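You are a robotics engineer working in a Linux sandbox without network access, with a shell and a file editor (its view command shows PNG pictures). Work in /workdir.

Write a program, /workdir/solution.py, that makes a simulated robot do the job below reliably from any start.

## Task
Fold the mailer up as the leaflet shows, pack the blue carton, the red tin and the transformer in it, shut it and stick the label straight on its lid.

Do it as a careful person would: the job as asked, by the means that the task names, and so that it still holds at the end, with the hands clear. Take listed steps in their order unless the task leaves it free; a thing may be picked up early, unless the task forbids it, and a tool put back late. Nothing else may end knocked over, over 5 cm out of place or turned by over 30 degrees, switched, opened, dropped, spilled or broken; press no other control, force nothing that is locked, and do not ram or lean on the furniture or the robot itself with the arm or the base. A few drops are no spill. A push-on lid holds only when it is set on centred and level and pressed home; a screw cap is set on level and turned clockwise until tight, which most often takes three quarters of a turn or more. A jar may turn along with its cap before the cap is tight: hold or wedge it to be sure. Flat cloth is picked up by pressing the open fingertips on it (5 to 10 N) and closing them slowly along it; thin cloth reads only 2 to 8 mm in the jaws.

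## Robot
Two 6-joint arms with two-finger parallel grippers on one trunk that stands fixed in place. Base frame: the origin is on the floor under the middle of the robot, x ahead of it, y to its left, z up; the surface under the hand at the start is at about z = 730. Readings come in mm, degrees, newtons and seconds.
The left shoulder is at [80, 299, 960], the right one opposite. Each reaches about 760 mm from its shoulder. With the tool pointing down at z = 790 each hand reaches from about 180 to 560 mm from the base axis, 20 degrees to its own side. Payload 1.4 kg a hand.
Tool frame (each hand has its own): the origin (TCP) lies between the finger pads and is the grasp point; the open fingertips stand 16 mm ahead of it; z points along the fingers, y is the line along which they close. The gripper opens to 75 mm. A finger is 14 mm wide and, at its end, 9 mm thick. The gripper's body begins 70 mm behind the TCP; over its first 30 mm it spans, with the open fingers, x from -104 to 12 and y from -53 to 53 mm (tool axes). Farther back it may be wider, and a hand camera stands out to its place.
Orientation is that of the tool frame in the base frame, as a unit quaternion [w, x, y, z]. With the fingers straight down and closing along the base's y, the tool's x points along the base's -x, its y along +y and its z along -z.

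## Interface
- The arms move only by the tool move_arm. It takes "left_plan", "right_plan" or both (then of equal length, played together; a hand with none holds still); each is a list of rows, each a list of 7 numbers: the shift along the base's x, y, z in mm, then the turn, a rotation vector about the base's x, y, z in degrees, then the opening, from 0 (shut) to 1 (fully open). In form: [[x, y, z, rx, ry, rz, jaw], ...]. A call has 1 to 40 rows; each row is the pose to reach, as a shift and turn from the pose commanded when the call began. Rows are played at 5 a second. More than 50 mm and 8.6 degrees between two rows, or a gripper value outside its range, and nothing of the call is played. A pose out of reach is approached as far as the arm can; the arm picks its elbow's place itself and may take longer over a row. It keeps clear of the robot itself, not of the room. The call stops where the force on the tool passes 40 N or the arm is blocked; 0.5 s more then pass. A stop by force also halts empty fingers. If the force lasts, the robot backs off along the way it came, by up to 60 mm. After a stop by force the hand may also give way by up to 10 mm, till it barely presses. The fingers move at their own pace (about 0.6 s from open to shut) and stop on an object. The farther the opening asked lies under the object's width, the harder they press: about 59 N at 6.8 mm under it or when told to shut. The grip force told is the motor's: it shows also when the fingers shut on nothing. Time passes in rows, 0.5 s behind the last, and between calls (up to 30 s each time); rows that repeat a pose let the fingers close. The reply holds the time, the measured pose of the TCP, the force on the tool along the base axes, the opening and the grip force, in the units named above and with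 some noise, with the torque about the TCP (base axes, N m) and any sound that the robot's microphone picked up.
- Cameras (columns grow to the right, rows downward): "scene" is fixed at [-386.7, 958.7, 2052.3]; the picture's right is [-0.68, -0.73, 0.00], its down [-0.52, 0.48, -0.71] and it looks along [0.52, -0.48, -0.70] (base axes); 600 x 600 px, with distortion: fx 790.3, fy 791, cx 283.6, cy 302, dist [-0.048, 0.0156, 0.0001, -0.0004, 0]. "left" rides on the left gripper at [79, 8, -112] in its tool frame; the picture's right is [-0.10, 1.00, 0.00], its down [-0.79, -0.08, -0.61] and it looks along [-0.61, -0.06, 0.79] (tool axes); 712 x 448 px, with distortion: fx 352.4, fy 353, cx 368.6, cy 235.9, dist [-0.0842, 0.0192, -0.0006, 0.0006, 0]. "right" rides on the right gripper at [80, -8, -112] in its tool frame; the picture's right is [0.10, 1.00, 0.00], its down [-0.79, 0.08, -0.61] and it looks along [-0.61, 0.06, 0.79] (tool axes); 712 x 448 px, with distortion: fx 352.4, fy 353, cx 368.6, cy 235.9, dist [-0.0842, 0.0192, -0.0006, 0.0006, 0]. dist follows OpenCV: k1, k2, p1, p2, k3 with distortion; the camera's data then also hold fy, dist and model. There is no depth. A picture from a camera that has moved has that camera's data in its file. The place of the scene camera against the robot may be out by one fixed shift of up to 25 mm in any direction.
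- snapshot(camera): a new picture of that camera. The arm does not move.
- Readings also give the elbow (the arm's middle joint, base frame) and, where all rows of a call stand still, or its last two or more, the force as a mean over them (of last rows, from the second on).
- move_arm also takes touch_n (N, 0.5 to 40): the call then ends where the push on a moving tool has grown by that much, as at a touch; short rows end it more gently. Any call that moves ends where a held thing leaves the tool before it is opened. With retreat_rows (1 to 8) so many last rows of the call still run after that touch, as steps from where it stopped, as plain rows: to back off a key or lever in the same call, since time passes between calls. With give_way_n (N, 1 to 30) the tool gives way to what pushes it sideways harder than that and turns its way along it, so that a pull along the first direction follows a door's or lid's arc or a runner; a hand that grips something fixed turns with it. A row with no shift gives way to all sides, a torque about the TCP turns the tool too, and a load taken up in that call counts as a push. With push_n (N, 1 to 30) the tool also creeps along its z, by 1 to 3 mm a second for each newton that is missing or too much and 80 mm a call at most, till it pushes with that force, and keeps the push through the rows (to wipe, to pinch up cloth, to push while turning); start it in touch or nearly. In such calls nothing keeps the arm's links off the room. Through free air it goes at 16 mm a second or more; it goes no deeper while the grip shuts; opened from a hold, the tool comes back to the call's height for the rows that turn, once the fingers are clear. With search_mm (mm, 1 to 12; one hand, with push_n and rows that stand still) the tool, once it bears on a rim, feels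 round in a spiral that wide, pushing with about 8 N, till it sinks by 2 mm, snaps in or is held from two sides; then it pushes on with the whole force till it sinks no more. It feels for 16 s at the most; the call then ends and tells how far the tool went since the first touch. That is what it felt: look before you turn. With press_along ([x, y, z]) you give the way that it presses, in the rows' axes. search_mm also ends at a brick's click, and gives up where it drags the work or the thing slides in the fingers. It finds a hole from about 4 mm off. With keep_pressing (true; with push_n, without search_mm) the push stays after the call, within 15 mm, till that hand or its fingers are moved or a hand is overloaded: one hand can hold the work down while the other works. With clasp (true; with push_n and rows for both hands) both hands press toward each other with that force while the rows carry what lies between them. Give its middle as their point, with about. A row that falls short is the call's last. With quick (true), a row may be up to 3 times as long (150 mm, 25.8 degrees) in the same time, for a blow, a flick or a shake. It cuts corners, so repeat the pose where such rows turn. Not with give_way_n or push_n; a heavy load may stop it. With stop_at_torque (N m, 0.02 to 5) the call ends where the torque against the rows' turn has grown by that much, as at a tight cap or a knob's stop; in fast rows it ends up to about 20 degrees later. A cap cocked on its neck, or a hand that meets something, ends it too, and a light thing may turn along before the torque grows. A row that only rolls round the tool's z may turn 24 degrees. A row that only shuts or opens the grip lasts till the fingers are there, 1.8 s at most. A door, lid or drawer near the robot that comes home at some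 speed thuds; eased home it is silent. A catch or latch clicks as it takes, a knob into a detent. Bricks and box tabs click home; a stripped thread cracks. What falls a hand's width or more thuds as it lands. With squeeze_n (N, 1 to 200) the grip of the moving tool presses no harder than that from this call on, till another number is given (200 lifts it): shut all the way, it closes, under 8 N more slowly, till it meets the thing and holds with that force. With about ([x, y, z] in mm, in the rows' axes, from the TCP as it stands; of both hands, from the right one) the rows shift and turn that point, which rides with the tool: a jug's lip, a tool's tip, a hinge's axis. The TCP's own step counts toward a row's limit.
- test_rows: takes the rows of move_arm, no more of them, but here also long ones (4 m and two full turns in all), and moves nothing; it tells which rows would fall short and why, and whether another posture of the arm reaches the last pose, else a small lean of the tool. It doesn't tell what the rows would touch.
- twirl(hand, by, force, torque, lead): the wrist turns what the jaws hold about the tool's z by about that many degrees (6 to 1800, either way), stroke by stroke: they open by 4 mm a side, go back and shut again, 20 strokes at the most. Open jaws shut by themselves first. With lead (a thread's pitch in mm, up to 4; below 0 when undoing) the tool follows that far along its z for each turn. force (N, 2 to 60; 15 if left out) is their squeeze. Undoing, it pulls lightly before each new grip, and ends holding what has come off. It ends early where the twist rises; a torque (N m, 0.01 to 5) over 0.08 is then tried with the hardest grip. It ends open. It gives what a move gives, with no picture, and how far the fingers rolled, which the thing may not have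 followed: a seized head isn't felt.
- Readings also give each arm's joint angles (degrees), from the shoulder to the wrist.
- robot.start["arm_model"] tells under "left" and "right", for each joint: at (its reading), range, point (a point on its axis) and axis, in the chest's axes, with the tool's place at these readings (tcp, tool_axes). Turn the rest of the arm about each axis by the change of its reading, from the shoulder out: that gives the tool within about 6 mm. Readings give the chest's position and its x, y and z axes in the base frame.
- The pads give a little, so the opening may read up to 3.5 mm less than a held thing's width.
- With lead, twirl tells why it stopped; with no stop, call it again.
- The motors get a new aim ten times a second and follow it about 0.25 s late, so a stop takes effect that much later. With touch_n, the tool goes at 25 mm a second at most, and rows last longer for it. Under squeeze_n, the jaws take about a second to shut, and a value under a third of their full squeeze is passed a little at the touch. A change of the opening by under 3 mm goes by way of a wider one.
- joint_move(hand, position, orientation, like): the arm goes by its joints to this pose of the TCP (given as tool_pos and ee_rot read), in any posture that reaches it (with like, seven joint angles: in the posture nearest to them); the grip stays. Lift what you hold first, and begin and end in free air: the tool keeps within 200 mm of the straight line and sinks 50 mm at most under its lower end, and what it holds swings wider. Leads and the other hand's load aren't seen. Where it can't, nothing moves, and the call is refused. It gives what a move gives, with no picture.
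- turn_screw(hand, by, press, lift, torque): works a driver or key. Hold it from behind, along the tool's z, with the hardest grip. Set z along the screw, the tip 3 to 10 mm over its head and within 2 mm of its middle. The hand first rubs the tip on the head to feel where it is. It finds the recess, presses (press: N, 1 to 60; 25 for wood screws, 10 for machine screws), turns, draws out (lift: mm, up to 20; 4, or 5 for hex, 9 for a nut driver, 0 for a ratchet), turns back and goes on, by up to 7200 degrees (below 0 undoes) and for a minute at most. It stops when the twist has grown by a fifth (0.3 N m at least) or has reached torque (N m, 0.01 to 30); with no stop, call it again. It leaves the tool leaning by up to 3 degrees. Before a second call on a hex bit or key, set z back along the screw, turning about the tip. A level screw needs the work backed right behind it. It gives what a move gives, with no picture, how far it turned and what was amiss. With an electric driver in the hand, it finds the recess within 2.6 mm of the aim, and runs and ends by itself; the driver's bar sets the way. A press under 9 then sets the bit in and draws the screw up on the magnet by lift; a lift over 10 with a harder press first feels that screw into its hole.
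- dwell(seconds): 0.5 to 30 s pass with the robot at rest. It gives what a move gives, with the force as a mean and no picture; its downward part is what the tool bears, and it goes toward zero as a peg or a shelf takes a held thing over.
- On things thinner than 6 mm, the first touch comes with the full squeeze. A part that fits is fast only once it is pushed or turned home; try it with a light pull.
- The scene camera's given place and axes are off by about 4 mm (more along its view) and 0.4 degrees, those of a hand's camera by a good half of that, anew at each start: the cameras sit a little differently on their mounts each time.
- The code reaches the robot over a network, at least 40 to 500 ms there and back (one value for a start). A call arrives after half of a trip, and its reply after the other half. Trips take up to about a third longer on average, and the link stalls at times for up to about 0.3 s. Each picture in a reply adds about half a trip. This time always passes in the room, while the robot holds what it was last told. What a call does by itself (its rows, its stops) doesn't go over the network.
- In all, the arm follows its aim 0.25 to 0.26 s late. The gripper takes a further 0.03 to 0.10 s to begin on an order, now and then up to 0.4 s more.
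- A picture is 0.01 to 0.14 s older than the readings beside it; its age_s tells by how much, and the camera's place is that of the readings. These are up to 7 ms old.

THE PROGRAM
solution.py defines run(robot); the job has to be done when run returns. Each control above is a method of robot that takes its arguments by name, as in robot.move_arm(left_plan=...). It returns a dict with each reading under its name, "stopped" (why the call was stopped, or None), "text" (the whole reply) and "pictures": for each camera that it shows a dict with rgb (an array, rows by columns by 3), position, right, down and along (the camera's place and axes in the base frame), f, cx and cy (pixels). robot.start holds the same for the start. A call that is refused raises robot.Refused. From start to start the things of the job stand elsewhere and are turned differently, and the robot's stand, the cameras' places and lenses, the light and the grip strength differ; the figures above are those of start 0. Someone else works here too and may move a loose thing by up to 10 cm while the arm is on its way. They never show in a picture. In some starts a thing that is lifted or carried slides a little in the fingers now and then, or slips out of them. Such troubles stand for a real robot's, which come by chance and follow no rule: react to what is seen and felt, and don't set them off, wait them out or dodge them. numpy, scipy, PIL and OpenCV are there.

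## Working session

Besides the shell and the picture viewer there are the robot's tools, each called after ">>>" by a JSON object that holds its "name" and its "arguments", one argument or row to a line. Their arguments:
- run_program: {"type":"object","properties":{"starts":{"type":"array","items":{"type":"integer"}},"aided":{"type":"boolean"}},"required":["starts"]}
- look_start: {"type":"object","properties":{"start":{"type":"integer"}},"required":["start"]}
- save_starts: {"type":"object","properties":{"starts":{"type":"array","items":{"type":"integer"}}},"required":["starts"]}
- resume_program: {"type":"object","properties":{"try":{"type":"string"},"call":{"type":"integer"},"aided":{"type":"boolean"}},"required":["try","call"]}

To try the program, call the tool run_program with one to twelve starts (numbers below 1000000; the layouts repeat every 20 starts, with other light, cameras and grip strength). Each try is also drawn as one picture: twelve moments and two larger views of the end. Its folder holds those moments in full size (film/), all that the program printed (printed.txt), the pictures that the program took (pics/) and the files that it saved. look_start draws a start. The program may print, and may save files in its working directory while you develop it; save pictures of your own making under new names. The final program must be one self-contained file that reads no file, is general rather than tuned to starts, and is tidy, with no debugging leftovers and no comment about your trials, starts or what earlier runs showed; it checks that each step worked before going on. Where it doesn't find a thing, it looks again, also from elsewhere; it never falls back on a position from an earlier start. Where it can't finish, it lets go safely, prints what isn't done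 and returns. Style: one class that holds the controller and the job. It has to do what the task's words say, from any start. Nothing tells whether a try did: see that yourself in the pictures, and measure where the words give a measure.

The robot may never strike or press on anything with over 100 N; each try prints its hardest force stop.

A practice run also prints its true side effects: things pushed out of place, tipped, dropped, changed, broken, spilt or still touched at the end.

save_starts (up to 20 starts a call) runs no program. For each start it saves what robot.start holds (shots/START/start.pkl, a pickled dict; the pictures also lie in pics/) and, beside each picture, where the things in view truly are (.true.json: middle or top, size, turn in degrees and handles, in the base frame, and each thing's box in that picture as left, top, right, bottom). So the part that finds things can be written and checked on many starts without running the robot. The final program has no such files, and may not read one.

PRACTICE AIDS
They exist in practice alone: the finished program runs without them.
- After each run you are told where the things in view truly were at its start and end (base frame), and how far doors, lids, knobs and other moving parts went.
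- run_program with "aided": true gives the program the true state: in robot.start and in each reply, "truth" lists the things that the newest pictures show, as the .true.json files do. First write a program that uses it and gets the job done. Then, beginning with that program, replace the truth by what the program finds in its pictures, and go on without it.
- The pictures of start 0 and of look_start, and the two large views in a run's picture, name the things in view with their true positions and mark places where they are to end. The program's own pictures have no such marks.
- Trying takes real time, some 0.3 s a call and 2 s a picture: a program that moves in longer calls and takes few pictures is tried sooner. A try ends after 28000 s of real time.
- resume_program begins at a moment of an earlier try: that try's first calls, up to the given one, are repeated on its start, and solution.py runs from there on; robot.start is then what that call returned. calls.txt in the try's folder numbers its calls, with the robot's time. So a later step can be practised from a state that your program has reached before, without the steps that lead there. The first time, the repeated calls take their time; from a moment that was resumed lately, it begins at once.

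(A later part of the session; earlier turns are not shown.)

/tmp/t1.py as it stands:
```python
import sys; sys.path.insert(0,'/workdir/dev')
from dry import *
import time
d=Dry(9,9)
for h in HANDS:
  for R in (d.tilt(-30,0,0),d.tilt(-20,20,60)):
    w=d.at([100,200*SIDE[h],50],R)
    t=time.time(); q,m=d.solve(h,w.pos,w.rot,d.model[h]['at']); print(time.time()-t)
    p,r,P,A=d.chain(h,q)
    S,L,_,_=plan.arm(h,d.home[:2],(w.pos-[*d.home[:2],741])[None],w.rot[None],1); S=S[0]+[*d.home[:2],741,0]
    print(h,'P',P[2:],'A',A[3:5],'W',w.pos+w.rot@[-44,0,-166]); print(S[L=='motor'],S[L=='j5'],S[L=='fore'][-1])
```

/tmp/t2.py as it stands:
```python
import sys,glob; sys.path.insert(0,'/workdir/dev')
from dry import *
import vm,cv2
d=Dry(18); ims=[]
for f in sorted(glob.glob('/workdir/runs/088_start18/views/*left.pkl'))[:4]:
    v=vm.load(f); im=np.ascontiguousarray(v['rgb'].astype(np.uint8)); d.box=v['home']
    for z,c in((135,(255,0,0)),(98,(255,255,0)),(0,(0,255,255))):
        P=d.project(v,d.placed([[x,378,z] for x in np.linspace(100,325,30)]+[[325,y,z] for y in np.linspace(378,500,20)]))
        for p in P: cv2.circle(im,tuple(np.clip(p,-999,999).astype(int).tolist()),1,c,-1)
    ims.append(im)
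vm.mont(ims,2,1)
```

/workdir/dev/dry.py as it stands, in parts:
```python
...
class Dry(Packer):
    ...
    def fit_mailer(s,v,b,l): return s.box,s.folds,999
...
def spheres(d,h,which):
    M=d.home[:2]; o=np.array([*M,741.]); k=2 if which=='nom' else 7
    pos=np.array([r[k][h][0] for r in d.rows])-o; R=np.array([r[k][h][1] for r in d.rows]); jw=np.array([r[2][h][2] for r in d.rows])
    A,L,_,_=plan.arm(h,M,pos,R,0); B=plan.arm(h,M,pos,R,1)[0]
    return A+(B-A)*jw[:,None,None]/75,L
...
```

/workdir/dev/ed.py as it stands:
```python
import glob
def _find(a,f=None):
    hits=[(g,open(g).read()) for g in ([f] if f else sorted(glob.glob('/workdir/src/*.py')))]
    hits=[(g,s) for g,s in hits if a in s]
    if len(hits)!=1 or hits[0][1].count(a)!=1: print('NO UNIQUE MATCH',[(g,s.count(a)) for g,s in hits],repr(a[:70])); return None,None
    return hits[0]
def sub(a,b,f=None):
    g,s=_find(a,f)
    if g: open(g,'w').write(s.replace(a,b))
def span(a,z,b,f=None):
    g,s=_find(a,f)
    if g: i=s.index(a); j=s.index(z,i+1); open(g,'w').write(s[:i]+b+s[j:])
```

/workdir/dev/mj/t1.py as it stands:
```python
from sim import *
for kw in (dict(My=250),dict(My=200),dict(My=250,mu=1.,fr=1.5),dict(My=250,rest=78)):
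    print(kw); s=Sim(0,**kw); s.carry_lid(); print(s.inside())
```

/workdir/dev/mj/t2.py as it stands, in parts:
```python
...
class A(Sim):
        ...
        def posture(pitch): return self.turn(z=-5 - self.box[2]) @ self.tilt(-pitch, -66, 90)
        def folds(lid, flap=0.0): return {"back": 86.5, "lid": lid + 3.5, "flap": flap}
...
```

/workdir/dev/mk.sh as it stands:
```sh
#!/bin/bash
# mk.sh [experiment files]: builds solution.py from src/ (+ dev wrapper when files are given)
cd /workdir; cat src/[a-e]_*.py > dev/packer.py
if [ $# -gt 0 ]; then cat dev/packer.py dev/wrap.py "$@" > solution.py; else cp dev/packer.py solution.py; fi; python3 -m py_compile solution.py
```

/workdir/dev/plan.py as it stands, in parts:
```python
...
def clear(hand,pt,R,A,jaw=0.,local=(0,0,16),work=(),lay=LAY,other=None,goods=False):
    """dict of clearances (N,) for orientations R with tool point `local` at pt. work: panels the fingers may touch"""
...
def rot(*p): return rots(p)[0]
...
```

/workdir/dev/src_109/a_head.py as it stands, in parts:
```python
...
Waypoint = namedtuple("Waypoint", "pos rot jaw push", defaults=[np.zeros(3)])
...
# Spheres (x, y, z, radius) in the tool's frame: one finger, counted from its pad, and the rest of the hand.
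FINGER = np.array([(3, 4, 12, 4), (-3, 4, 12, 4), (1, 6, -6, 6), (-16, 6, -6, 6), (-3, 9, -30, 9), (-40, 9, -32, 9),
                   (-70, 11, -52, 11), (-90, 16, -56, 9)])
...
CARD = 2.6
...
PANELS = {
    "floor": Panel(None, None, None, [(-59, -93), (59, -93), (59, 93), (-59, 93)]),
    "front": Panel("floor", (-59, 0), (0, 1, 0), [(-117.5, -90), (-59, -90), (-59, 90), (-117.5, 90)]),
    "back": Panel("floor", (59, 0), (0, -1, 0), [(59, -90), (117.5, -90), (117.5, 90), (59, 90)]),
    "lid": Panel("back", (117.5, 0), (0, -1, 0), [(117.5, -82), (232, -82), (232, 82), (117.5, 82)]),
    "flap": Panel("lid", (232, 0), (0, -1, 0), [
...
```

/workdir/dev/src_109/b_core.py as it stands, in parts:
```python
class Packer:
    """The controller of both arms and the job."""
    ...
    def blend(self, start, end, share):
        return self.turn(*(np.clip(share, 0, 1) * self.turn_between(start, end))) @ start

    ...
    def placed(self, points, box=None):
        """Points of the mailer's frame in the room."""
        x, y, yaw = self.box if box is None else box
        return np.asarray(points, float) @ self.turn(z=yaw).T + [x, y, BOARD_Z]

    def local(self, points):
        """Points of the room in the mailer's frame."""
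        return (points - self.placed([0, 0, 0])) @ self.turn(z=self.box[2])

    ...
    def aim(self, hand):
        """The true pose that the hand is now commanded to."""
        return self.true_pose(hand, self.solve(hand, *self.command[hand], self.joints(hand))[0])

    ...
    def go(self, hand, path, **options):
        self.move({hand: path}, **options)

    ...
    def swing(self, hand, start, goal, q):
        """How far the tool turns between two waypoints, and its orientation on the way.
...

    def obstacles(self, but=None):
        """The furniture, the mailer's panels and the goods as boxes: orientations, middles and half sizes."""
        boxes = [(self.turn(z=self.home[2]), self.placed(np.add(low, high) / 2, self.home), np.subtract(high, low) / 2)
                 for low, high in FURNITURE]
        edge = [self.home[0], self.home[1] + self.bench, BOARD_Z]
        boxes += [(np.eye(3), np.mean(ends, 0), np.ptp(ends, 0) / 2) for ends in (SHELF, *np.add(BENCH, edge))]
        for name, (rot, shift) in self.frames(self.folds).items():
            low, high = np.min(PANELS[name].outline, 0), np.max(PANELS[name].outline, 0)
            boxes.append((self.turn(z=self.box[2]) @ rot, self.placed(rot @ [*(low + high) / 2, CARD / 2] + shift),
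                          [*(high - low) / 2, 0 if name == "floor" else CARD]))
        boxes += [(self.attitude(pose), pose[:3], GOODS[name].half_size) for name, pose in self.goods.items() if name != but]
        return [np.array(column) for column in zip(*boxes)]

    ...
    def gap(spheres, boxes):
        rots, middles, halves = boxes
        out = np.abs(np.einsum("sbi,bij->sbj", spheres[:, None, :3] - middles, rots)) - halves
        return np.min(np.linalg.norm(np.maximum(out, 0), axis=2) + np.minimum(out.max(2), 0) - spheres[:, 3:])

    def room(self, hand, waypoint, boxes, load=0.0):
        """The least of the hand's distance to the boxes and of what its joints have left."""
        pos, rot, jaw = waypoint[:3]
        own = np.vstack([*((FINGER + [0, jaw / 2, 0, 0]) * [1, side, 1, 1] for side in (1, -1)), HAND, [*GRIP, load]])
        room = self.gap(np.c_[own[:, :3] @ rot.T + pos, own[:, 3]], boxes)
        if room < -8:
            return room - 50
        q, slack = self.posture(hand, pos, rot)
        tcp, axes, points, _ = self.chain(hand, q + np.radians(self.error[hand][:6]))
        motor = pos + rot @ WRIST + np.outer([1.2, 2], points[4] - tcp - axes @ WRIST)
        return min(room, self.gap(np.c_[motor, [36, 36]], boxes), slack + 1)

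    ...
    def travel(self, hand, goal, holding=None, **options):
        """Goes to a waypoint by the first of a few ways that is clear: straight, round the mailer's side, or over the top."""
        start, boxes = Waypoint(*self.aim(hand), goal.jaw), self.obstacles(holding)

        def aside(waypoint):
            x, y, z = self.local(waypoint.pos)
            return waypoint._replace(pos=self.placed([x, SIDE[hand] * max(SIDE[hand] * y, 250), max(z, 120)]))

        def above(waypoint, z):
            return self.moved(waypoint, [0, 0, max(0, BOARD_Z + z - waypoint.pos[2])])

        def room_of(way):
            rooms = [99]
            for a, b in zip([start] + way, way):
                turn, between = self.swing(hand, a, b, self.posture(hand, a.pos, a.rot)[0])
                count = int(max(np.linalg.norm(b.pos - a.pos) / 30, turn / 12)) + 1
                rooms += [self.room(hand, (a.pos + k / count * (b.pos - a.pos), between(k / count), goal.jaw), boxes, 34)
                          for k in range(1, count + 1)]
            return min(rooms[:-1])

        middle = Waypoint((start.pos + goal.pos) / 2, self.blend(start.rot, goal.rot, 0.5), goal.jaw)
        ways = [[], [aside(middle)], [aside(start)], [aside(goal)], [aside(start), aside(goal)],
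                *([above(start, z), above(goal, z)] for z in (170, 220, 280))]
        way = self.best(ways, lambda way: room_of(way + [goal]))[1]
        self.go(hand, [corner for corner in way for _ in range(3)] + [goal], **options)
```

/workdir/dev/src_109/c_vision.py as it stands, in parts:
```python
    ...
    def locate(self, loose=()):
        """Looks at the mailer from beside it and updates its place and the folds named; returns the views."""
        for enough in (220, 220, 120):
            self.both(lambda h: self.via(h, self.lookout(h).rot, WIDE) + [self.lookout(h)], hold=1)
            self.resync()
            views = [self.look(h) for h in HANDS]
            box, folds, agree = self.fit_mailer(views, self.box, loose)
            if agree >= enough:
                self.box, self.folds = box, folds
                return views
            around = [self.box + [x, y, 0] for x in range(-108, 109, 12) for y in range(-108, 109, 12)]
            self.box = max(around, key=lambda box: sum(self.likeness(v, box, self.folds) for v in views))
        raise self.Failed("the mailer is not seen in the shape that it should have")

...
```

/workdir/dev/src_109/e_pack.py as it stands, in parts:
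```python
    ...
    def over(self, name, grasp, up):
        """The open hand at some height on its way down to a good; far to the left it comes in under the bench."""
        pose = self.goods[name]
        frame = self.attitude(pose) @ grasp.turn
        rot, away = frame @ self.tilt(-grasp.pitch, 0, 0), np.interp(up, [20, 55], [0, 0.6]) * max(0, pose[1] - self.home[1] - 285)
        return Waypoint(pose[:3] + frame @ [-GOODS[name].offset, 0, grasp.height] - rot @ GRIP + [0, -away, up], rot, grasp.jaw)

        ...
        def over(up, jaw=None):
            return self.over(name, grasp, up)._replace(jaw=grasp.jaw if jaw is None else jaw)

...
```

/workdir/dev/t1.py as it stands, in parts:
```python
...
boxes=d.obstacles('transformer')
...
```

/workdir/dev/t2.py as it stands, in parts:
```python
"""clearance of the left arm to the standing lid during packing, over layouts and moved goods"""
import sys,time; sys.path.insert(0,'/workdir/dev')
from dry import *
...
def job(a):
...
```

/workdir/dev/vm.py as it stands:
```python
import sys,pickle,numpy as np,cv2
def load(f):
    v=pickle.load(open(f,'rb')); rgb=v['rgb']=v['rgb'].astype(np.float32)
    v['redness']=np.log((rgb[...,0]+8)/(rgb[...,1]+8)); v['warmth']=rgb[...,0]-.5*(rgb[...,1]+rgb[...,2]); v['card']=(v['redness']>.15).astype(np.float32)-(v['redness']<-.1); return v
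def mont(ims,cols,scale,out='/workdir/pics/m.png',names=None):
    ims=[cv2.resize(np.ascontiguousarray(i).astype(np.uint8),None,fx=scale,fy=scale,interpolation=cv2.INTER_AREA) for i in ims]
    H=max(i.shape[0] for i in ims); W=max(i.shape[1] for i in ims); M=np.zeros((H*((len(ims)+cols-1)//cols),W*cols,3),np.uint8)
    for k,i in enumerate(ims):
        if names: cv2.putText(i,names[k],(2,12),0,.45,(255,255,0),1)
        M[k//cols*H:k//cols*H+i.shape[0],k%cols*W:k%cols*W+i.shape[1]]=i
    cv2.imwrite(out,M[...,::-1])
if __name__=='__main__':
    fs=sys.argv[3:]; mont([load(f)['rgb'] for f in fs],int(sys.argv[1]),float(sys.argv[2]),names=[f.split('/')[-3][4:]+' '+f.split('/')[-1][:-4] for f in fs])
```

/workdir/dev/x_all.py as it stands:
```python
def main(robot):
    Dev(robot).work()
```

```bash
cd /workdir; for f in runs/10[2-9]_*/log.txt; do sed -n '/== step 6/,/== step 7/p' $f | grep "M(.*t[1-9]" | head -3 | cut -c1-110 | sed "s|^|${f:5:11} |"; done | head -30
cat > dev/e110.py <<'EOF'
import sys; sys.path.insert(0,'/workdir/dev')
from ed import *
span('FINGER = np.array','WRIST =','''FINGER = np.array([(x, r, z, r) for z, back, r in ((12, 7, 4), (3, 15, 4.5), (-7, 25, 6), (-22, 40, 8), (-38, 55, 9.5), (-54, 100, 12))
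                   for x in np.linspace(r - back, 7 - r, int((7 + back) / r / 2) + 1)])
HAND = np.array([*product((-84, -46, -8), (-33, 0, 33), [-86], [25]), *product((-98, -46, 6), (-47, 47), (-76, -94), [6]),
                 (-44, 0, -125, 34), (-44, 0, -166, 34), (25, 0, -104, 12), (55, 0, -113, 12), (88, 0, -127, 21)])
''')
sub('''        """The furniture, the mailer's panels and the goods as boxes: orientations, middles and half sizes."""''',
    '''        """The furniture, the mailer's panels and the goods as boxes: orientations, middles and half sizes.

        The lid gets a margin, since a push so high up tips the mailer over."""''')
sub('''            boxes.append((self.turn(z=self.box[2]) @ rot, self.placed(rot @ [*(low + high) / 2, CARD / 2] + shift),
                          [*(high - low) / 2, 0 if name == "floor" else CARD]))''',
'''            half = np.r_[(high - low) / 2, 0 if name == "floor" else CARD] + 5 * ("lid" in (name, PANELS[name].parent))
            boxes.append((self.turn(z=self.box[2]) @ rot, self.placed(rot @ [*(low + high) / 2, CARD / 2] + shift), half))''')
span('''        def room_of(way):
            rooms = [99]''','''        middle = Waypoint(''','''        def room_of(way):
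            least = 99
            for a, b in zip([start] + way, way):
                turn, between = self.swing(hand, a, b, self.posture(hand, a.pos, a.rot)[0])
                count = int(max(np.linalg.norm(b.pos - a.pos) / 15, turn / 6)) + 1
                for share in np.arange(1, count + 1) / count:
                    pos = a.pos + share * (b.pos - a.pos)
                    lag = min(8, *(np.linalg.norm(pos - end.pos) / 5 for end in (start, goal)))
                    least = min(least, self.room(hand, (pos, between(share), goal.jaw), boxes, 34, lag))
                    if least < -50:
                        return least
            return least

''')
sub('''    def room(self, hand, waypoint, boxes, load=0.0):
        """The least of the hand's distance to the boxes and of what its joints have left."""''',
'''    def room(self, hand, waypoint, boxes, load=0.0, lag=0.0):
        """The least of the hand's distance to the boxes, less what it may lag by, and of what its joints have left."""''')
sub('''        room = self.gap(np.c_[own[:, :3] @ rot.T + pos, own[:, 3]], boxes)
        if room < -8:''','''        room = self.gap(np.c_[own[:, :3] @ rot.T + pos, own[:, 3]], boxes) - lag
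        if room < -12:''')
sub('''self.gap(np.c_[motor, [36, 36]], boxes), slack + 1)''','''self.gap(np.c_[motor, [36, 36]], boxes) - lag, slack + 1)''')
EOF
python3 dev/e110.py; dev/mk.sh; python3 dev/t1.py | sed -n '2,/straight/p' | cut -c1-70; time N=1 python3 dev/t2.py "(1,4,8,13,16,18)" "[0,1]"
```

```text
102_start22 #346 stow:15 M(345,57,742) y4 t0 lid=0.9 blue(362,95,755 y11 t0) tran(288,33,867 y-88 t6) l e(0,-3,1) F(-2,2,-
102_start30 #310 stow:19 M(359,46,742) y4 t0 blue(382,83,767 y-74 t6) l e(1,-2,-0) F(-1,1,1) w59.1
102_start30 #311 stow:20 M(361,46,742) y4 t0 blue(383,83,760 y-74 t6) l e(2,-2,1) F(-1,0,1) w59.1
102_start34 #292 stow:15 M(390,103,742) y0 t0 blue(379,138,871 y2 t7) l e(5,0,0) F(-1,2,-1) w54.0
109_start28 #334 pick:17 M(360,47,761) y1 t18 wL=0.9 blue(390,85,764 y92 t18) red (390,11,763 y105 t18) l e(-6,-4,-5) F(2,
109_start28 #335 pick:18 M(362,40,779) y0 t38 wL=-1.4 blue(393,78,770 y90 t38) red (396,6,767 y100 t38) l e(-6,-3,-4) F(1,
109_start28 #336 pick:18 M(361,36,780) y1 t40 blue(391,75,771 y91 t40) red (394,3,768 y99 t40) l e(-4,-3,-2) F(3,1,1) w61.
17 [1, 0, -2, 2]
23 [-8, -10, -11, -7]
11 [11, 10, 8, 12]
17 [-7, -8, -10, -3]
29 [-68, -69, -71, -65]
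23 [-10, -11, -63, -8]
[-20.  236.  202.4] room 20 fine 100 fin+ [-24.5  37.  -13.    6.5] [ 
[-20. 236. 220.] room 16 fine 107 tip+ [-3.2 34.2 12.2  3.8] [ 14.2 22
[-20. 236. 220.] room 16 fine 107 tip+ [-3.2 34.2 12.2  3.8] [ 14.2 22
[-20. 236. 220.] room 16 fine 107 tip+ [-3.2 34.2 12.2  3.8] [ 14.2 22
[ -7.9 229.4 220. ] room 17 fine 99 tip+ [-3.2 34.2 12.2  3.8] [ 26.7 
[  4.2 222.9 220. ] room 19 fine 93 tip+ [-3.2 34.2 12.2  3.8] [ 38.7 
[ 16.2 216.3 220. ] room 20 fine 88 tip+ [-3.2 34.2 12.2  3.8] [ 50.3 
[ 28.3 209.7 220. ] room 21 fine 85 tip+ [-3.2 34.2 12.2  3.8] [ 61.6 
[ 40.4 203.2 220. ] room 22 fine 71 fin- [-73.5 -42.  -52.   11.5] [ 3
[ 52.5 196.6 220. ] room 23 fine 57 tip- [ -3.2 -34.2  12.2   3.8] [ 2
[ 64.6 190.1 220. ] room 24 fine 44 tip- [ -3.2 -34.2  12.2   3.8] [ 4
[ 76.6 183.5 220. ] room 23 fine 36 tip- [ -3.2 -34.2  12.2   3.8] [ 5
[ 88.7 176.9 220. ] room 19 fine 32 tip- [  3.2 -34.2  12.2   3.8] [ 7
[100.8 170.4 220. ] room 19 fine 32 tip- [  3.2 -34.2  12.2   3.8] [ 8
[112.9 163.8 220. ] room 23 fine 38 tip- [  3.2 -34.2  12.2   3.8] [10
[125.  157.3 220. ] room 27 fine 41 fin- [ -1.  -38.5 -25.    8. ] [11
[125.  157.3 220. ] room 27 fine 41 fin- [ -1.  -38.5 -25.    8. ] [11
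[125.  157.3 220. ] room 27 fine 41 fin- [ -1.  -38.5 -25.    8. ] [11
[125.  157.3 191.1] room 20 fine 32 fin- [ -4.5 -42.  -52.   11.5] [10
[125.  157.3 162.2] room 21 fine 27 fin- [ -1.  -38.5 -25.    8. ] [11
[125.  157.3 133.3] room 18 fine 18 fin- [ -4.5 -42.  -52.   11.5] [10
[125.  157.3 104.4] room 2 fine 2 body [  7. -48. -75.   6.] [ 87.3 11
straight
1/0 t97 cpu12   | blu h51 p36 r10 #2; red h67 p53 r7 #55; travel<stow#7 r2; travel<stow#6 r11; tra h-41 p17 r8 #0
1/1 t97 cpu12  stow:19=7motor stow:20=1motor stow:21=1motor | blu h-48 p24 r5 #11; red h67 p53 r7 #55; travel<stow#7 r3; travel<stow#6 r11; tra h-41 p17 r8 #0
4/0 t118 cpu20  stow:19=9motor stow:20=3motor stow:21=3motor | blu h-19 p36 r10 #0; red h1 p59 r7 #53; tra h45 p47 r4 #29; tra h1 p17 r12 #0
4/1 t119 cpu20  stow:20=6motor stow:21=6motor | blu h-33 p36 r10 #0; red h1 p59 r7 #53; tra h45 p47 r4 #29; tra h0 p17 r12 #0
8/0 t91 cpu7   | blu h1 p36 r10 #0; red h6 p41 r5 #0; tra h-12 p17 r11 #0
8/1 t90 cpu7   | blu h1 p36 r10 #0; red h6 p41 r9 #0; tra h-12 p17 r11 #0
13/0 t119 cpu19   | blu h9 p48 r8 #2; travel<stow#3 r-3; red h1 p41 r9 #0; tra h71 p53 r8 #170; travel<stow#1 r1; tra h1 p17 r13 #0
13/1 t119 cpu16   | blu h21 p36 r6 #0; red h1 p41 r9 #0; tra h71 p53 r8 #170; travel<stow#0 r-3; tra h4 p17 r13 #0
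16/0 t94 cpu10   | blu h7 p36 r4 #0; red h21 p47 r5 #5; travel<stow#7 r-2; travel<stow#5 r6; tra h-27 p17 r11 #0
16/1 t98 cpu11  stow:20=8body stow:21=8body | blu h-99 p36 r10 #7; red h21 p47 r5 #5; travel<stow#7 r-2; travel<stow#5 r5; tra h-27 p17 r11 #0
18/0 t120 cpu54   | blu h31 p54 roll r4 #387; red h2 p41 r9 #0; tra h23 p47 r4 #33; tra h1 p17 r12 #0
18/1 t123 cpu23  stow:18=7body stow:19=3motor stow:20=-2motor stow:21=-2motor | blu h26 p36 r10 #0; red h2 p41 r9 #0; tra h23 p47 r4 #33; tra h3 p17 r12 #0
real	2m14.860s
user	3m44.611s
sys	0m0.490s
```

```bash
cd /workdir; time L=8 python3 dev/t2.py "range(20)" "[0,1,2]" | sed 's/stow:[12][0-9]=-\?[0-9]*motor//g' | awk 'NF>3{print} NF<=3{printf "%s %s; ",$1,$2}'
```

```text
0/0 t91; 0/1 t93; 0/2 t92; 1/0 t97; 1/1 t97; 1/2 t96; 2/0 t97; 2/1 t92; 2/2 t94; 3/0 t92; 3/1 t97; 3/2 t92; 4/0 t118; 4/1 t119; 4/2 t120; 5/0 t118; 5/1 t91; 5/2 t117; 6/0 t96; 6/1 t101; 6/2 t94 cpu10  stow:20=6body stow:21=6body
7/0 t117; 7/1 t93; 7/2 t119; 8/0 t91; 8/1 t90; 8/2 t97; 9/0 t91; 9/1 t97; 9/2 t91; 10/0 t96; 10/1 t94; 10/2 t93; 11/0 t118; 11/1 t93; 11/2 t95; 12/0 t94; 12/1 t93; 12/2 t93; 13/0 t119; 13/1 t119; 13/2 t122; 14/0 t91; 14/1 t92; 14/2 t90; 15/0 t92; 15/1 t91; 15/2 t91; 16/0 t94; 16/1 t98; 16/2 t100 cpu14  pick:25=7body pick:32=5fin- pick:37=7body
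17/0 t92; 17/1 t118; 17/2 t95; 18/0 t120; 18/1 t123 cpu14  stow:18=7body   
18/2 t122 cpu36    !travel:28 miss -31
19/0 t94; 19/1 t92; 19/2 t92; 
real	6m38.337s
user	12m46.259s
sys	0m1.355s
```

```bash
cd /workdir; cat > dev/t3.py <<'EOF'
import sys; sys.path.insert(0,'/workdir/dev')
import t2; from dry import *
def best(s,ch,f,enough=4.):
    who=sys._getframe(1).f_code.co_name; ch=list(ch)
    if who=='travel':
        L=sys._getframe(1).f_locals; print(sys._getframe(2).f_code.co_name,s.local(L['start'].pos),s.local(L['goal'].pos),[round(f(c)) for c in ch])
    r,c=Packer.best(ch,f,enough)
    if who=='pick': s.w=c[2]; s.note='p%d r%.0f'%(c[1],r); print(s.note)
    return r,c
Dry.best=best
print(t2.job((int(sys.argv[1]),int(sys.argv[2]))))
EOF
python3 dev/t3.py 18 2 & python3 dev/t3.py 13 0 > /tmp/o; wait; cat /tmp/o
```

```text
peek [-20.  236.  184.8] [ 87.3 266.1 200.6] [15, 15, 15, 15, 15, 15, 10, -47]
peek [ 87.3 266.1 200.6] [207.8 177.5 114.2] [17, 17, 15, 17, 15, -10, -28, -58]
peek [207.8 177.5 114.2] [ 89.1 204.3 133.2] [14, 14, 14, 14, 14, -10, -28, -53]
peek [ 89.1 204.3 133.2] [155.9 310.5 114.2] [23, 22, 21, 24, 21, 14, 8, -32]
p48 r5
pick [155.9 310.5 114.2] [220.3 293.  102.8] [15, 15, 15, 11, 11, -12, -20, -36]
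stow [220.2 293.  102.8] [-19.   31.5 142.8] [-66, -76, -66, -64, -64, -73, -66, -36]
stow [-19.   31.5 142.8] [-20.  236.  184.8] [-2, 24, 23, -1, 23, 10, 16, 2]
p41 r9
pick [-20.  236.  184.8] [127.9 203.5 100.8] [6, 15, 8, 15, 15, 14, 14, 2]
stow [127.9 203.5 100.8] [ -6.5 -33.7 140.7] [-66, -64, -64, 11, 11, -62, -71, -3]
stow [ -6.5 -33.7 140.7] [-20.  236.  184.8] [-8, 4, 11, -7, 11, 6, 12, 2]
p47 r4
pick [-20.  236.  184.8] [266.7 131.3 100.9] [-69, -62, -66, 24, 23, 2, -19, -41]
stow [266.7 131.3 100.9] [-15.5 225.  139.9] [-70, -71, 25, -68, 25, -63, -19, -41]
stow [-15.5 225.  139.9] [-20.  236.  184.8] [24, 24, 24, 23, 23, 24, 16, 2]
peek [-20.  236.  184.8] [-27.2 226.8 130.7] [25, 27, 23, 25, 23, 24, 16, 2]
p17 r12
pick [-27.2 226.8 130.7] [ 16.2 225.  104.9] [35, 36, 36, 36, 36, 35, 24, 10]
stow [ 16.2 225.  104.9] [-49.8 -26.7 143.4] [-64, 5, -12, 19, 19, -1, 24, 14]
stow [-49.8 -26.7 143.4] [-20.  236.  184.8] [-64, 7, 19, -64, 19, -8, 16, 2]
pack_goods [-20.  236.  184.8] [-20.  236.  184.8] [24, 23, 23, 23, 23, 24, 16, 2]
18/2 t122 cpu67  stow:20=5motor stow:21=5motor !travel:28 miss -31
peek [-20.  236.  184.8] [ 86.9 264.4 200.6] [19, 19, 10, 19, 10, 13, 13, -8]
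peek [ 86.9 264.4 200.6] [ 42.7 327.4 133.2] [15, 15, 15, 15, 15, 15, 15, 4]
peek [ 42.7 327.4 133.2] [ 99.  236.5 133.2] [21, 21, 15, 21, 15, 18, 18, -5]
peek [ 99.  236.5 133.2] [224.  302.2 114.2] [29, 29, 29, 29, 29, 29, 12, -23]
p48 r8
pick [223.9 302.2 114.2] [289.5 288.2 102.1] [26, 26, 26, 22, 22, 2, -21, -46]
stow [289.5 288.2 102.1] [-19.1  31.8 140.5] [-63, -75, -70, -3, -3, -68, -66, -46]
stow [-19.1  31.8 140.5] [-20.  236.  184.8] [-6, 7, -3, -4, -3, 6, 13, -8]
p41 r9
pick [-20.  236.  184.8] [137.7 235.3 100.8] [19, 18, 10, 19, 10, 13, 13, -8]
stow [137.7 235.3 100.8] [ -6.5 -33.7 140.7] [-66, -64, -70, 13, 13, -68, -68, -3]
stow [ -6.5 -33.7 140.7] [-20.  236.  184.8] [-11, 10, 13, -11, 10, 2, 13, -8]
p53 r8
pick [-20.  236.  184.8] [ 79.6 304.2  99.8] [19, 19, 10, 15, 10, 12, 12, -8]
stow [ 79.6 304.2  99.8] [-15.4 225.  139.9] [1, 1, 1, -4, -4, 1, 1, 1]
stow [-15.4 225.  139.8] [-20.  236.  184.8] [10, 6, -4, 10, -4, 8, 10, -8]
peek [-20.  236.  184.8] [-27.2 226.2 132.1] [19, 19, 10, 19, 10, 13, 13, -8]
p17 r13
pick [-27.2 226.2 132.1] [ 16.2 225.  106.3] [36, 36, 36, 36, 36, 36, 27, 13]
stow [ 16.2 225.  106.3] [-49.8 -26.7 143.4] [-12, 11, -7, 25, 25, 2, 29, 22]
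stow [-49.8 -26.7 143.4] [-20.  236.  184.8] [-63, 13, 13, -63, 10, -8, 13, -8]
pack_goods [-20.  236.  184.8] [-20.  236.  184.8] [13, 10, 10, 10, 10, 13, 13, -8]
13/0 t119 cpu41  
```

```bash
cd /workdir; cat > dev/t4.py <<'EOF'
import sys; sys.path.insert(0,'/workdir/dev')
import t2; from dry import *
NAMES=['board','table','feeder']+['leaf%d'%i for i in range(9)]+['shelf']+['bench%d'%i for i in range(4)]+list(PANELS)+['g']*3
REC=[]
def gap(spheres,boxes):
    rots,middles,halves=boxes
    out=np.abs(np.einsum("sbi,bij->sbj",spheres[:,None,:3]-middles,rots))-halves
    G=np.linalg.norm(np.maximum(out,0),axis=2)+np.minimum(out.max(2),0)-spheres[:,3:]; i,j=np.unravel_index(G.argmin(),G.shape)
    REC.append((G.min(),NAMES[j],'motor' if len(spheres)==2 else 'fin' if i<2*len(FINGER) else 'load' if i==len(spheres)-1 else HAND[i-2*len(FINGER)].tolist(),spheres[i,:3])); return G.min()
Dry.gap=staticmethod(gap)
def best(s,ch,f,enough=4.):
    who=sys._getframe(1).f_code.co_name; ch=list(ch); r,c=Packer.best(ch,f,enough)
    if who=='travel' and r<4:
        L=sys._getframe(1).f_locals; print(sys._getframe(2).f_code.co_name,s.local(L['start'].pos),s.local(L['goal'].pos))
        for k,w in enumerate(ch):
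            REC.clear(); v=f(w); m=min(REC,key=lambda t:t[0]); print('   ',k,round(v),round(m[0]),m[1:3],s.local(m[3]))
    if who=='pick': s.w=c[2]; s.note='p%d r%.0f'%(c[1],r)
    return r,c
Dry.best=best
print(t2.job((int(sys.argv[1]),int(sys.argv[2]))))
EOF
python3 dev/t4.py 18 2 & (python3 dev/t4.py 13 0; python3 dev/t4.py 16 0) > /tmp/o; wait; cat /tmp/o
```

```text
stow [220.2 293.  102.8] [-19.   31.5 142.8]
    0 -66 -8 ('left wing', [88, 0, -127, 21]) [ 83.8  95.5 136. ]
    1 -76 -18 ('left wing', [88, 0, -127, 21]) [ 70.3 140.  129.5]
    2 -66 -8 ('left wing', [88, 0, -127, 21]) [ 83.8  95.5 148.9]
    3 -64 -6 ('left wing', [88, 0, -127, 21]) [ 71.6 152.2 150.8]
    4 -64 -6 ('left wing', [88, 0, -127, 21]) [ 71.6 152.2 162.9]
    5 -73 -15 ('flap', [88, 0, -127, 21]) [ 66.5  89.2 193.6]
    6 -66 -8 ('flap', [88, 0, -127, 21]) [ 63.6  90.8 241.6]
    7 -36 10 ('flap', 'load') [ 39.7  89.1 271. ]
18/2 t122 cpu51  stow:20=5motor stow:21=5motor !travel:28 miss -31
stow [289.5 288.2 102.1] [-19.1  31.8 140.5]
    0 -63 -5 ('left wing', [-8, -33, -86, 25]) [ 84.  114.1 191.3]
    1 -75 -17 ('left wing', 'load') [ 75.2 154.2 120.2]
    2 -70 -12 ('flap', [-8, -33, -86, 25]) [ 59.6  95.1 200.4]
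    3 -3 5 ('shelf', [88, 0, -127, 21]) [-171.2  246.8  167.9]
    4 -3 5 ('shelf', [88, 0, -127, 21]) [-171.2  246.8  167.9]
    5 -68 -10 ('flap', [-8, -33, -86, 25]) [ 59.6  95.1 238.2]
    6 -66 -8 ('flap', 'load') [ 80.9 108.9 210.3]
    7 -46 6 ('flap', 'load') [ 58.2  89.9 270.4]
stow [ 79.6 304.2  99.8] [-15.4 225.  139.9]
    0 1 1 ('shelf', [88, 0, -127, 21]) [-168.3  225.   162.1]
    1 1 1 ('shelf', [88, 0, -127, 21]) [-168.3  225.   162.1]
    2 1 1 ('shelf', [88, 0, -127, 21]) [-168.3  225.   162.1]
    3 -4 1 ('shelf', [88, 0, -127, 21]) [-168.3  250.   162.1]
    4 -4 1 ('shelf', [88, 0, -127, 21]) [-168.3  250.   162.1]
    5 1 1 ('shelf', [88, 0, -127, 21]) [-168.3  225.   162.1]
    6 1 1 ('shelf', [88, 0, -127, 21]) [-168.3  225.   162.1]
    7 1 1 ('shelf', [88, 0, -127, 21]) [-168.3  225.   162.1]
13/0 t119 cpu20  
stow [240.2 302.3  99.9] [ -7.5 -33.8 139.8]
    0 -64 -6 ('left wing', [-8, -33, -86, 25]) [ 93.6 128.8 181.9]
    1 -70 -12 ('left wing', 'load') [ 84.5 155.8 117.7]
    2 -62 -4 ('left wing', [-8, 0, -86, 25]) [ 68.4 138.9 193.9]
    3 -10 -2 ('shelf', [88, 0, -127, 21]) [-160.4  252.7  161.9]
    4 -10 -2 ('shelf', [88, 0, -127, 21]) [-160.4  252.7  161.9]
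    5 -69 -11 ('flap', [-8, -33, -86, 25]) [ 65.3  95.5 236.7]
    6 -66 -8 ('flap', 'load') [ 99.3  98.9 211.1]
    7 -2 2 ('shelf', [88, 0, -127, 21]) [-160.4  -31.1  161.9]
16/0 t94 cpu10  
```

```bash
cd /workdir; cat > dev/e111.py <<'EOF'
import sys; sys.path.insert(0,'/workdir/dev')
from ed import *
sub('def obstacles(self, but=None):','def obstacles(self, but=None, margin=5.0):')
sub('+ 5 * ("lid" in (name, PANELS[name].parent))','+ margin * ("lid" in (name, PANELS[name].parent))')
sub('''    def room(self, hand, waypoint, boxes, load=0.0, lag=0.0):
        """The least of the hand's distance to the boxes, less what it may lag by, and of what its joints have left."""''',
'''    def room(self, hand, waypoint, boxes, load=0.0):
        """The least of the hand's distance to the boxes and of what its joints have left."""''')
sub('''        room = self.gap(np.c_[own[:, :3] @ rot.T + pos, own[:, 3]], boxes) - lag
        if room < -12:
            return room - 50''','''        room = self.gap(np.c_[own[:, :3] @ rot.T + pos, own[:, 3]], boxes)
        if room < -8:
            return room''')
sub('''self.gap(np.c_[motor, [36, 36]], boxes) - lag, slack + 1)''','''self.gap(np.c_[motor, [36, 36]], boxes), slack + 1)''')
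span('''        """Goes to a waypoint by the first of a few ways''','''        def aside(''','''        """Goes to a waypoint by the clearest of a few ways: straight, round the mailer's side, or over the top."""
        start, boxes = Waypoint(*self.aim(hand), goal.jaw), self.obstacles(holding, margin=12)

''')
span('''        def room_of(way):
            least = 99''','''        self.go(hand, [corner''','''        def room_of(way):
            rooms = []
            for a, b in zip([start] + way, way + [goal]):
                turn, between = self.swing(hand, a, b, self.posture(hand, a.pos, a.rot)[0])
                count = int(max(np.linalg.norm(b.pos - a.pos) / 15, turn / 6)) + 1
                rooms += [self.room(hand, (a.pos + k / count * (b.pos - a.pos), between(k / count), goal.jaw), boxes, 34)
                          for k in range(1, count + 1)]
            return -np.linalg.norm(np.minimum(np.subtract(rooms[:-1], 4), 0))

        middle = Waypoint((start.pos + goal.pos) / 2, self.blend(start.rot, goal.rot, 0.5), goal.jaw)
        ways = [[], [aside(middle)], [aside(start)], [aside(goal)], [aside(start), aside(goal)],
                [aside(start)._replace(rot=goal.rot), aside(goal)], [aside(start), aside(goal)._replace(rot=start.rot)],
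                *([above(start, z), above(goal, z)] for z in (170, 220, 280))]
        way = self.best(ways, room_of, enough=-2)[1]
''')
EOF
python3 dev/e111.py; dev/mk.sh; sed -i 's/if who==.travel. and r<4/if who=="travel" and r<-2/' dev/t4.py; python3 dev/t4.py 18 2 & (python3 dev/t4.py 13 0; python3 dev/t4.py 16 0;  python3 dev/t1.py | sed -n '8,/straight/p' | cut -c1-60) > /tmp/o; wait; cat /tmp/o
```

```text
18/2 t123 cpu44  stow:20=5motor stow:21=5motor
13/0 t119 cpu15  
stow [240.2 302.3  99.9] [ -7.5 -33.8 139.8]
    0 -129 -46 ('lid', 'load') [ 63.9  50.3 120.9]
    1 -120 -48 ('left wing', 'load') [ 66.9 114.9 120.6]
    2 -123 -46 ('lid', 'load') [ 63.9  50.3 126. ]
    3 -19 -2 ('shelf', [88, 0, -127, 21]) [-160.4  252.7  161.9]
    4 -19 -2 ('shelf', [88, 0, -127, 21]) [-160.4  252.7  161.9]
    5 -19 -2 ('shelf', [88, 0, -127, 21]) [-160.4  252.7  161.9]
    6 -7 2 ('shelf', [88, 0, -127, 21]) [-160.2    4.7  162.4]
    7 -112 -44 ('lid', 'load') [ 72.8  62.4 161.1]
    8 -103 -47 ('flap', 'load') [ 72.8  62.4 211.1]
    9 -11 -1 ('flap', 'load') [ 55.1  38.1 271.1]
16/0 t93 cpu11  
[-20.  236.  202.4] room 20 fine 100 fin+ [-24.5  37.  -13. 
[-20. 236. 220.] room 16 fine 107 tip+ [-3.2 34.2 12.2  3.8]
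[-20. 236. 220.] room 16 fine 107 tip+ [-3.2 34.2 12.2  3.8]
[-20. 236. 220.] room 16 fine 107 tip+ [-3.2 34.2 12.2  3.8]
[ -7.9 229.4 220. ] room 17 fine 99 tip+ [-3.2 34.2 12.2  3.
[  4.2 222.9 220. ] room 19 fine 93 tip+ [-3.2 34.2 12.2  3.
[ 16.2 216.3 220. ] room 20 fine 88 tip+ [-3.2 34.2 12.2  3.
[ 28.3 209.7 220. ] room 21 fine 85 tip+ [-3.2 34.2 12.2  3.
[ 40.4 203.2 220. ] room 22 fine 71 fin- [-73.5 -42.  -52.  
[ 52.5 196.6 220. ] room 23 fine 57 tip- [ -3.2 -34.2  12.2 
[ 64.6 190.1 220. ] room 24 fine 44 tip- [ -3.2 -34.2  12.2 
[ 76.6 183.5 220. ] room 23 fine 36 tip- [ -3.2 -34.2  12.2 
[ 88.7 176.9 220. ] room 19 fine 32 tip- [  3.2 -34.2  12.2 
[100.8 170.4 220. ] room 19 fine 32 tip- [  3.2 -34.2  12.2 
[112.9 163.8 220. ] room 23 fine 38 tip- [  3.2 -34.2  12.2 
[125.  157.3 220. ] room 27 fine 41 fin- [ -1.  -38.5 -25.  
[125.  157.3 220. ] room 27 fine 41 fin- [ -1.  -38.5 -25.  
[125.  157.3 220. ] room 27 fine 41 fin- [ -1.  -38.5 -25.  
[125.  157.3 191.1] room 20 fine 32 fin- [ -4.5 -42.  -52.  
[125.  157.3 162.2] room 21 fine 27 fin- [ -1.  -38.5 -25.  
[125.  157.3 133.3] room 18 fine 18 fin- [ -4.5 -42.  -52.  
[125.  157.3 104.4] room 2 fine 2 body [  7. -48. -75.   6.]
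straight
```

```bash
cd /workdir; python3 - <<'EOF'
import sys; sys.path.insert(0,'/workdir/dev')
from ed import *
sub('np.minimum(np.subtract(rooms[:-1], 4), 0))','np.minimum(np.subtract(rooms[:-1], 4), 0), ord=4)')
EOF
dev/mk.sh; cat > dev/t5.py <<'EOF'
import sys,time; sys.path.insert(0,'/workdir/dev')
from dry import *
from vm import load
d=Dry(2)
for run,a,b in(('109_start42',371,374),('109_start26',373,376)):
    V=[load(f'/workdir/runs/{run}/views/{a}_left.pkl'),load(f'/workdir/runs/{run}/views/{b}_right.pkl')]
    d.folds=V[0]['folds']; box=V[0]['box']; m=V[0]['T']['mailer']; t=np.array([*m['centre'][:2],m['yaw']+90.])+V[0]['offs']
    print(run,'true',t,'prior',box,d.folds['lid'])
    for k in range(3):
        t0=time.time(); box,f,n=Packer.fit_mailer(d,V,box,('lid',)); print('  ',box,round(f['lid']),n,'%.1fs'%(time.time()-t0))
EOF
python3 dev/t5.py; grep -h located runs/10[6-7]_*/log.txt runs/109_start{51,40,36}/log.txt | grep -o " lid -\?[0-9]*" | sort | uniq -c | sort -k3n | awk '{printf "%s:%s ",$3,$1}'
```

```text
109_start42 true [388.4  70.8 -15.3] prior [357.3  55.3   1.8] 3.163786927496013
   [388.5  70.  -14.9] 74 276 0.8s
   [388.7  69.7 -15.2] 7 395 0.5s
   [388.7  69.7 -15.2] 7 396 0.5s
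109_start26 true [370.4  64.1  -7.9] prior [353.6  53.5   2.2] 1.7654633377470925
   [370.3  63.1  -8.4] 43 367 0.7s
   [370.4  63.   -8.5] 4 406 0.5s
   [370.4  63.   -8.5] 4 404 0.5s
-361:1 -360:1 -359:4 -358:2 -2:2 -1:19 -0:17 0:30 1:101 2:51 3:9 57:2 58:27 59:15 60:5 
```

```bash
cd /workdir; python3 - <<'EOF'
import sys; sys.path.insert(0,'/workdir/dev')
from ed import *
sub('''            box, folds, agree = self.fit_mailer(views, self.box, loose)
''','''            rough = self.fit_mailer(views, self.box, loose)[0]
            box, folds, agree = self.fit_mailer(views, rough, loose)
''')
EOF
for n in 51 40 36; do echo "=== $n"; grep -v "look l\|look r" runs/109_start$n/log.txt | sed -n '/== step 7/,/fold_wings:31/p' | sed 's/blue(.*t0) l/l/;s/blue(.*t0) r/r/'| cut -c1-170; done; for f in runs/109_*/log.txt; do grep -v "look l\|look r" $f | sed -n '/== step 3/,/== step 4/p' | grep "fold_ear\|support" | cut -c1-150; echo; done
```

```text
=== 51
== step 7 the lid's wings call 354 clock 708 real 1033
#355 fold_wings:6 r e(0,-1,-2) F(0,0,1) w44.9
#356 fold_wings:6 M(353,42,743) y2 t0 lid=2.4 r e(3,-1,-1) F(-1,-0,2) w2.1
#357 fold_wings:7 M(358,45,742) y-1 t0 wR=80.3 r e(0,-1,1) F(-1,-4,0) w2.0
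#358 fold_wings:9 wR=41.9 r e(-2,-1,-1) F(2,2,-0) w22.3
#359 locate:3 l e(-1,-1,-0) F(-0,-0,0) w75.3 r e(-0,-2,-1) F(-4,0,-0) w74.9
  located [361.6  46.2  -1.2] err [ 0.9 -0.4 -0.5] n 388 lid 3
  prebent right 84
#366 fold_wings:22 wR=50.9 l e(-0,-1,-2) F(-0,0,1) w45.1 r e(0,-2,-2) F(1,0,1) w45.1
#367 fold_wings:23 wL=0.1 wR=41.9 l e(1,-0,-1) F(-2,0,-1) w1.8 r e(-0,-1,-1) F(-1,-0,2) w0.0
#368 fold_wings:28 r e(0,0,2) F(-3,0,-0) w45.4
#369 fold_wings:22 M(358,45,743) y-1 t0 r e(2,-0,1) F(-1,-1,0) w45.4
#370 fold_wings:23 wR=49.3 r e(2,-0,1) F(-2,-1,4) w1.8
#371 fold_wings:30 M(359,45,743) y-1 t0 wL=82.7 wR=82.9 red (381,9,754 y82 t0) l e(1,-1,-0) F(-2,2,-1) w1.8 r e(1,-1,0) F(-1,-2,-1) w1.8
#372 fold_wings:31 M(360,45,742) y-1 t0 wL=43.5 wR=45.5 l e(-2,-0,-1) F(2,-0,1) w22.9 r e(-2,-1,-1) F(0,2,-1) w22.9
=== 40
== step 7 the lid's wings call 332 clock 684 real 947
#333 fold_wings:6 r e(2,-3,-1) F(-2,-2,1) w44.9
#334 fold_wings:6 M(382,170,743) y3 t0 lid=1.8 r e(3,-3,-1) F(0,0,2) w1.6
#335 fold_wings:7 M(383,171,742) y2 t0 wR=82 r e(3,-1,0) F(-0,-1,0) w1.6
#336 fold_wings:9 M(384,171,742) y2 t0 wR=42.9 r e(-2,-1,0) F(-1,1,-2) w22.5
#337 locate:3 l e(-0,-0,0) F(1,1,-0) w75.2 r e(-0,-1,-1) F(-2,-0,-1) w74.9
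  located [391.5 168.8   2.1] err [-0.6 -4.4 -0.2] n 326 lid 1
  prebent right 84
#344 fold_wings:22 l e(1,-1,1) F(0,-1,-1) w44.9 r e(0,0,-1) F(-3,-1,0) w44.8
#345 fold_wings:23 M(385,171,743) y1 t0 wL=0.4 l e(1,-0,1) F(-2,0,-0) w2.0 r e(-1,0,-0) F(-0,0,1) w0.2
#346 fold_wings:28 r e(-1,-1,3) F(5,2,-0) w44.8
#347 fold_wings:22 r e(-0,1,0) F(-2,-3,0) w44.8
#348 fold_wings:23 M(385,171,743) y2 t0 wR=48.9 tran(359,138,755 y-88 t0) r e(0,-1,-1) F(-2,-2,0) w1.8
#349 fold_wings:30 M(384,171,743) y3 t1 wL=83.1 wR=84.1 blue(410,207,756 y-88 t1) red (414,135,755 y-169 t1) tran(359,138,756 y-86 t1) l e(1,-3,1) F(0,1,-1) w2.0 r e(1,-2
#350 fold_wings:31 M(384,171,742) y3 t0 wL=43.7 wR=46.4 l e(0,-0,1) F(-0,-1,-1) w22.4 r e(-2,-1,0) F(2,3,-0) w22.6
=== 36
== step 7 the lid's wings call 357 clock 744 real 1013
#358 fold_wings:6 l e(1,2,-2) F(0,-0,0) w45.1
#359 fold_wings:6 M(362,38,742) y3 t0 lid=2.5 wL=0.2 l e(2,2,-1) F(-0,-0,4) w1.7
#360 fold_wings:7 M(363,38,743) y5 t0 wL=82.3 red (391,5,754 y-130 t0) tran(343,8,755 y5 t0) l e(1,-2,1) F(-1,2,-0) w1.6
#361 fold_wings:9 M(363,38,742) y5 t0 lid=1.4 wL=43.2 l e(-2,1,-2) F(3,-1,0) w22.7
#362 locate:3 l e(0,-1,-1) F(-1,-0,0) w75.0 r e(0,-0,-0) F(-1,0,0) w75.0
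  located [363.   35.9   4.5] err [ 1.9 -0.4  0. ] n 390 lid 2
  prebent left 84
#369 fold_wings:22 wL=45.9 l e(-0,-1,-2) F(2,1,1) w44.7 r e(-0,-0,-3) F(0,1,2) w44.8
#370 fold_wings:23 M(364,38,743) y5 t0 wL=43.2 l e(0,-2,-2) F(0,-0,0) w0.0 r e(2,0,-2) F(2,0,3) w1.7
#371 fold_wings:28 M(363,38,743) y5 t0 wR=-0 l e(-0,-2,1) F(-0,-1,-1) w44.9
#372 fold_wings:22 M(364,38,743) y5 t0 l e(1,-2,1) F(-1,1,-1) w44.9
#373 fold_wings:23 M(364,39,743) y4 t0 lid=2.4 wL=49.5 l e(0,-1,0) F(1,-1,-0) w1.9
#374 fold_wings:30 M(364,40,743) y5 t0 wL=82.6 wR=82.9 l e(1,-1,-1) F(-1,2,-0) w1.9 r e(1,-1,-0) F(-1,-2,4) w1.7
#375 fold_wings:31 M(365,40,742) y4 t0 wL=45.9 wR=43.7 l e(-1,-0,-1) F(2,-1,-0) w22.9 r e(-2,1,0) F(2,1,-1) w22.9
#147 fold_ear:17 r e(-1,2,-2) F(1,-1,0) w69.5
#148 fold_ear:20 B=64.7 eBR=157 r e(-5,1,-3) F(-2,-1,0) w0.2
#149 fold_ear:24 eBR=90 r e(-2,1,2) F(-1,1,-2) w0.2
  support 0.66 against {'right back ear': 5}

#147 fold_ear:17 r e(-1,-1,-1) F(-1,-0,2) w69.9
#148 fold_ear:20 B=67.1 eBR=160 r e(-5,1,-2) F(-1,-0,1) w0.0
#149 fold_ear:24 eBR=91.6 r e(2,1,2) F(0,2,-2) w0.0
  support 0.67 against {'right back ear': 5}

#146 fold_ear:17 eBR=-0.9 r e(-1,2,-1) F(-2,-0,2) w69.7
#147 fold_ear:20 B=69 eBR=161 r e(-4,2,-4) F(-1,-1,1) w0.0
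#148 fold_ear:24 eBR=92.3 r e(-1,1,2) F(1,1,-3) w0.0
  support 0.81 against {'right back ear': 5}

#114 fold_ear:17 r e(-1,-0,-2) F(0,-1,2) w70.0
#115 fold_ear:20 B=67.2 eBR=158 r e(-5,1,-4) F(-2,-3,1) w0.0
#116 fold_ear:24 eBR=90.6 r e(-2,-0,-2) F(1,2,-2) w0.0
  support 0.78 against {'right back ear': 5}

#148 fold_ear:17 r e(0,-2,-2) F(1,-1,2) w69.6
#149 fold_ear:20 B=67.8 eBR=162 r e(-5,1,-2) F(-1,-3,1) w0.0
#150 fold_ear:24 eBR=92.9 r e(1,-1,1) F(0,0,-2) w0.0
  support 0.82 against {'right back ear': 5}

#146 fold_ear:17 r e(-1,1,1) F(-0,-1,1) w69.8
#147 fold_ear:20 B=68.6 eBR=164 r e(-6,0,-3) F(-2,-2,1) w0.0
#148 fold_ear:24 eBR=94 r e(-1,0,1) F(2,1,-2) w0.0
  support 0.70 against {'right back ear': 5}
```

```bash
cd /workdir; dev/mk.sh dev/x_all.py; cp -r src dev/src_110; (L=8 nice python3 dev/t2.py "range(20)" "[0,3,4,5]" > /tmp/t2.out 2>&1 &)
```

```text
(no output)
```

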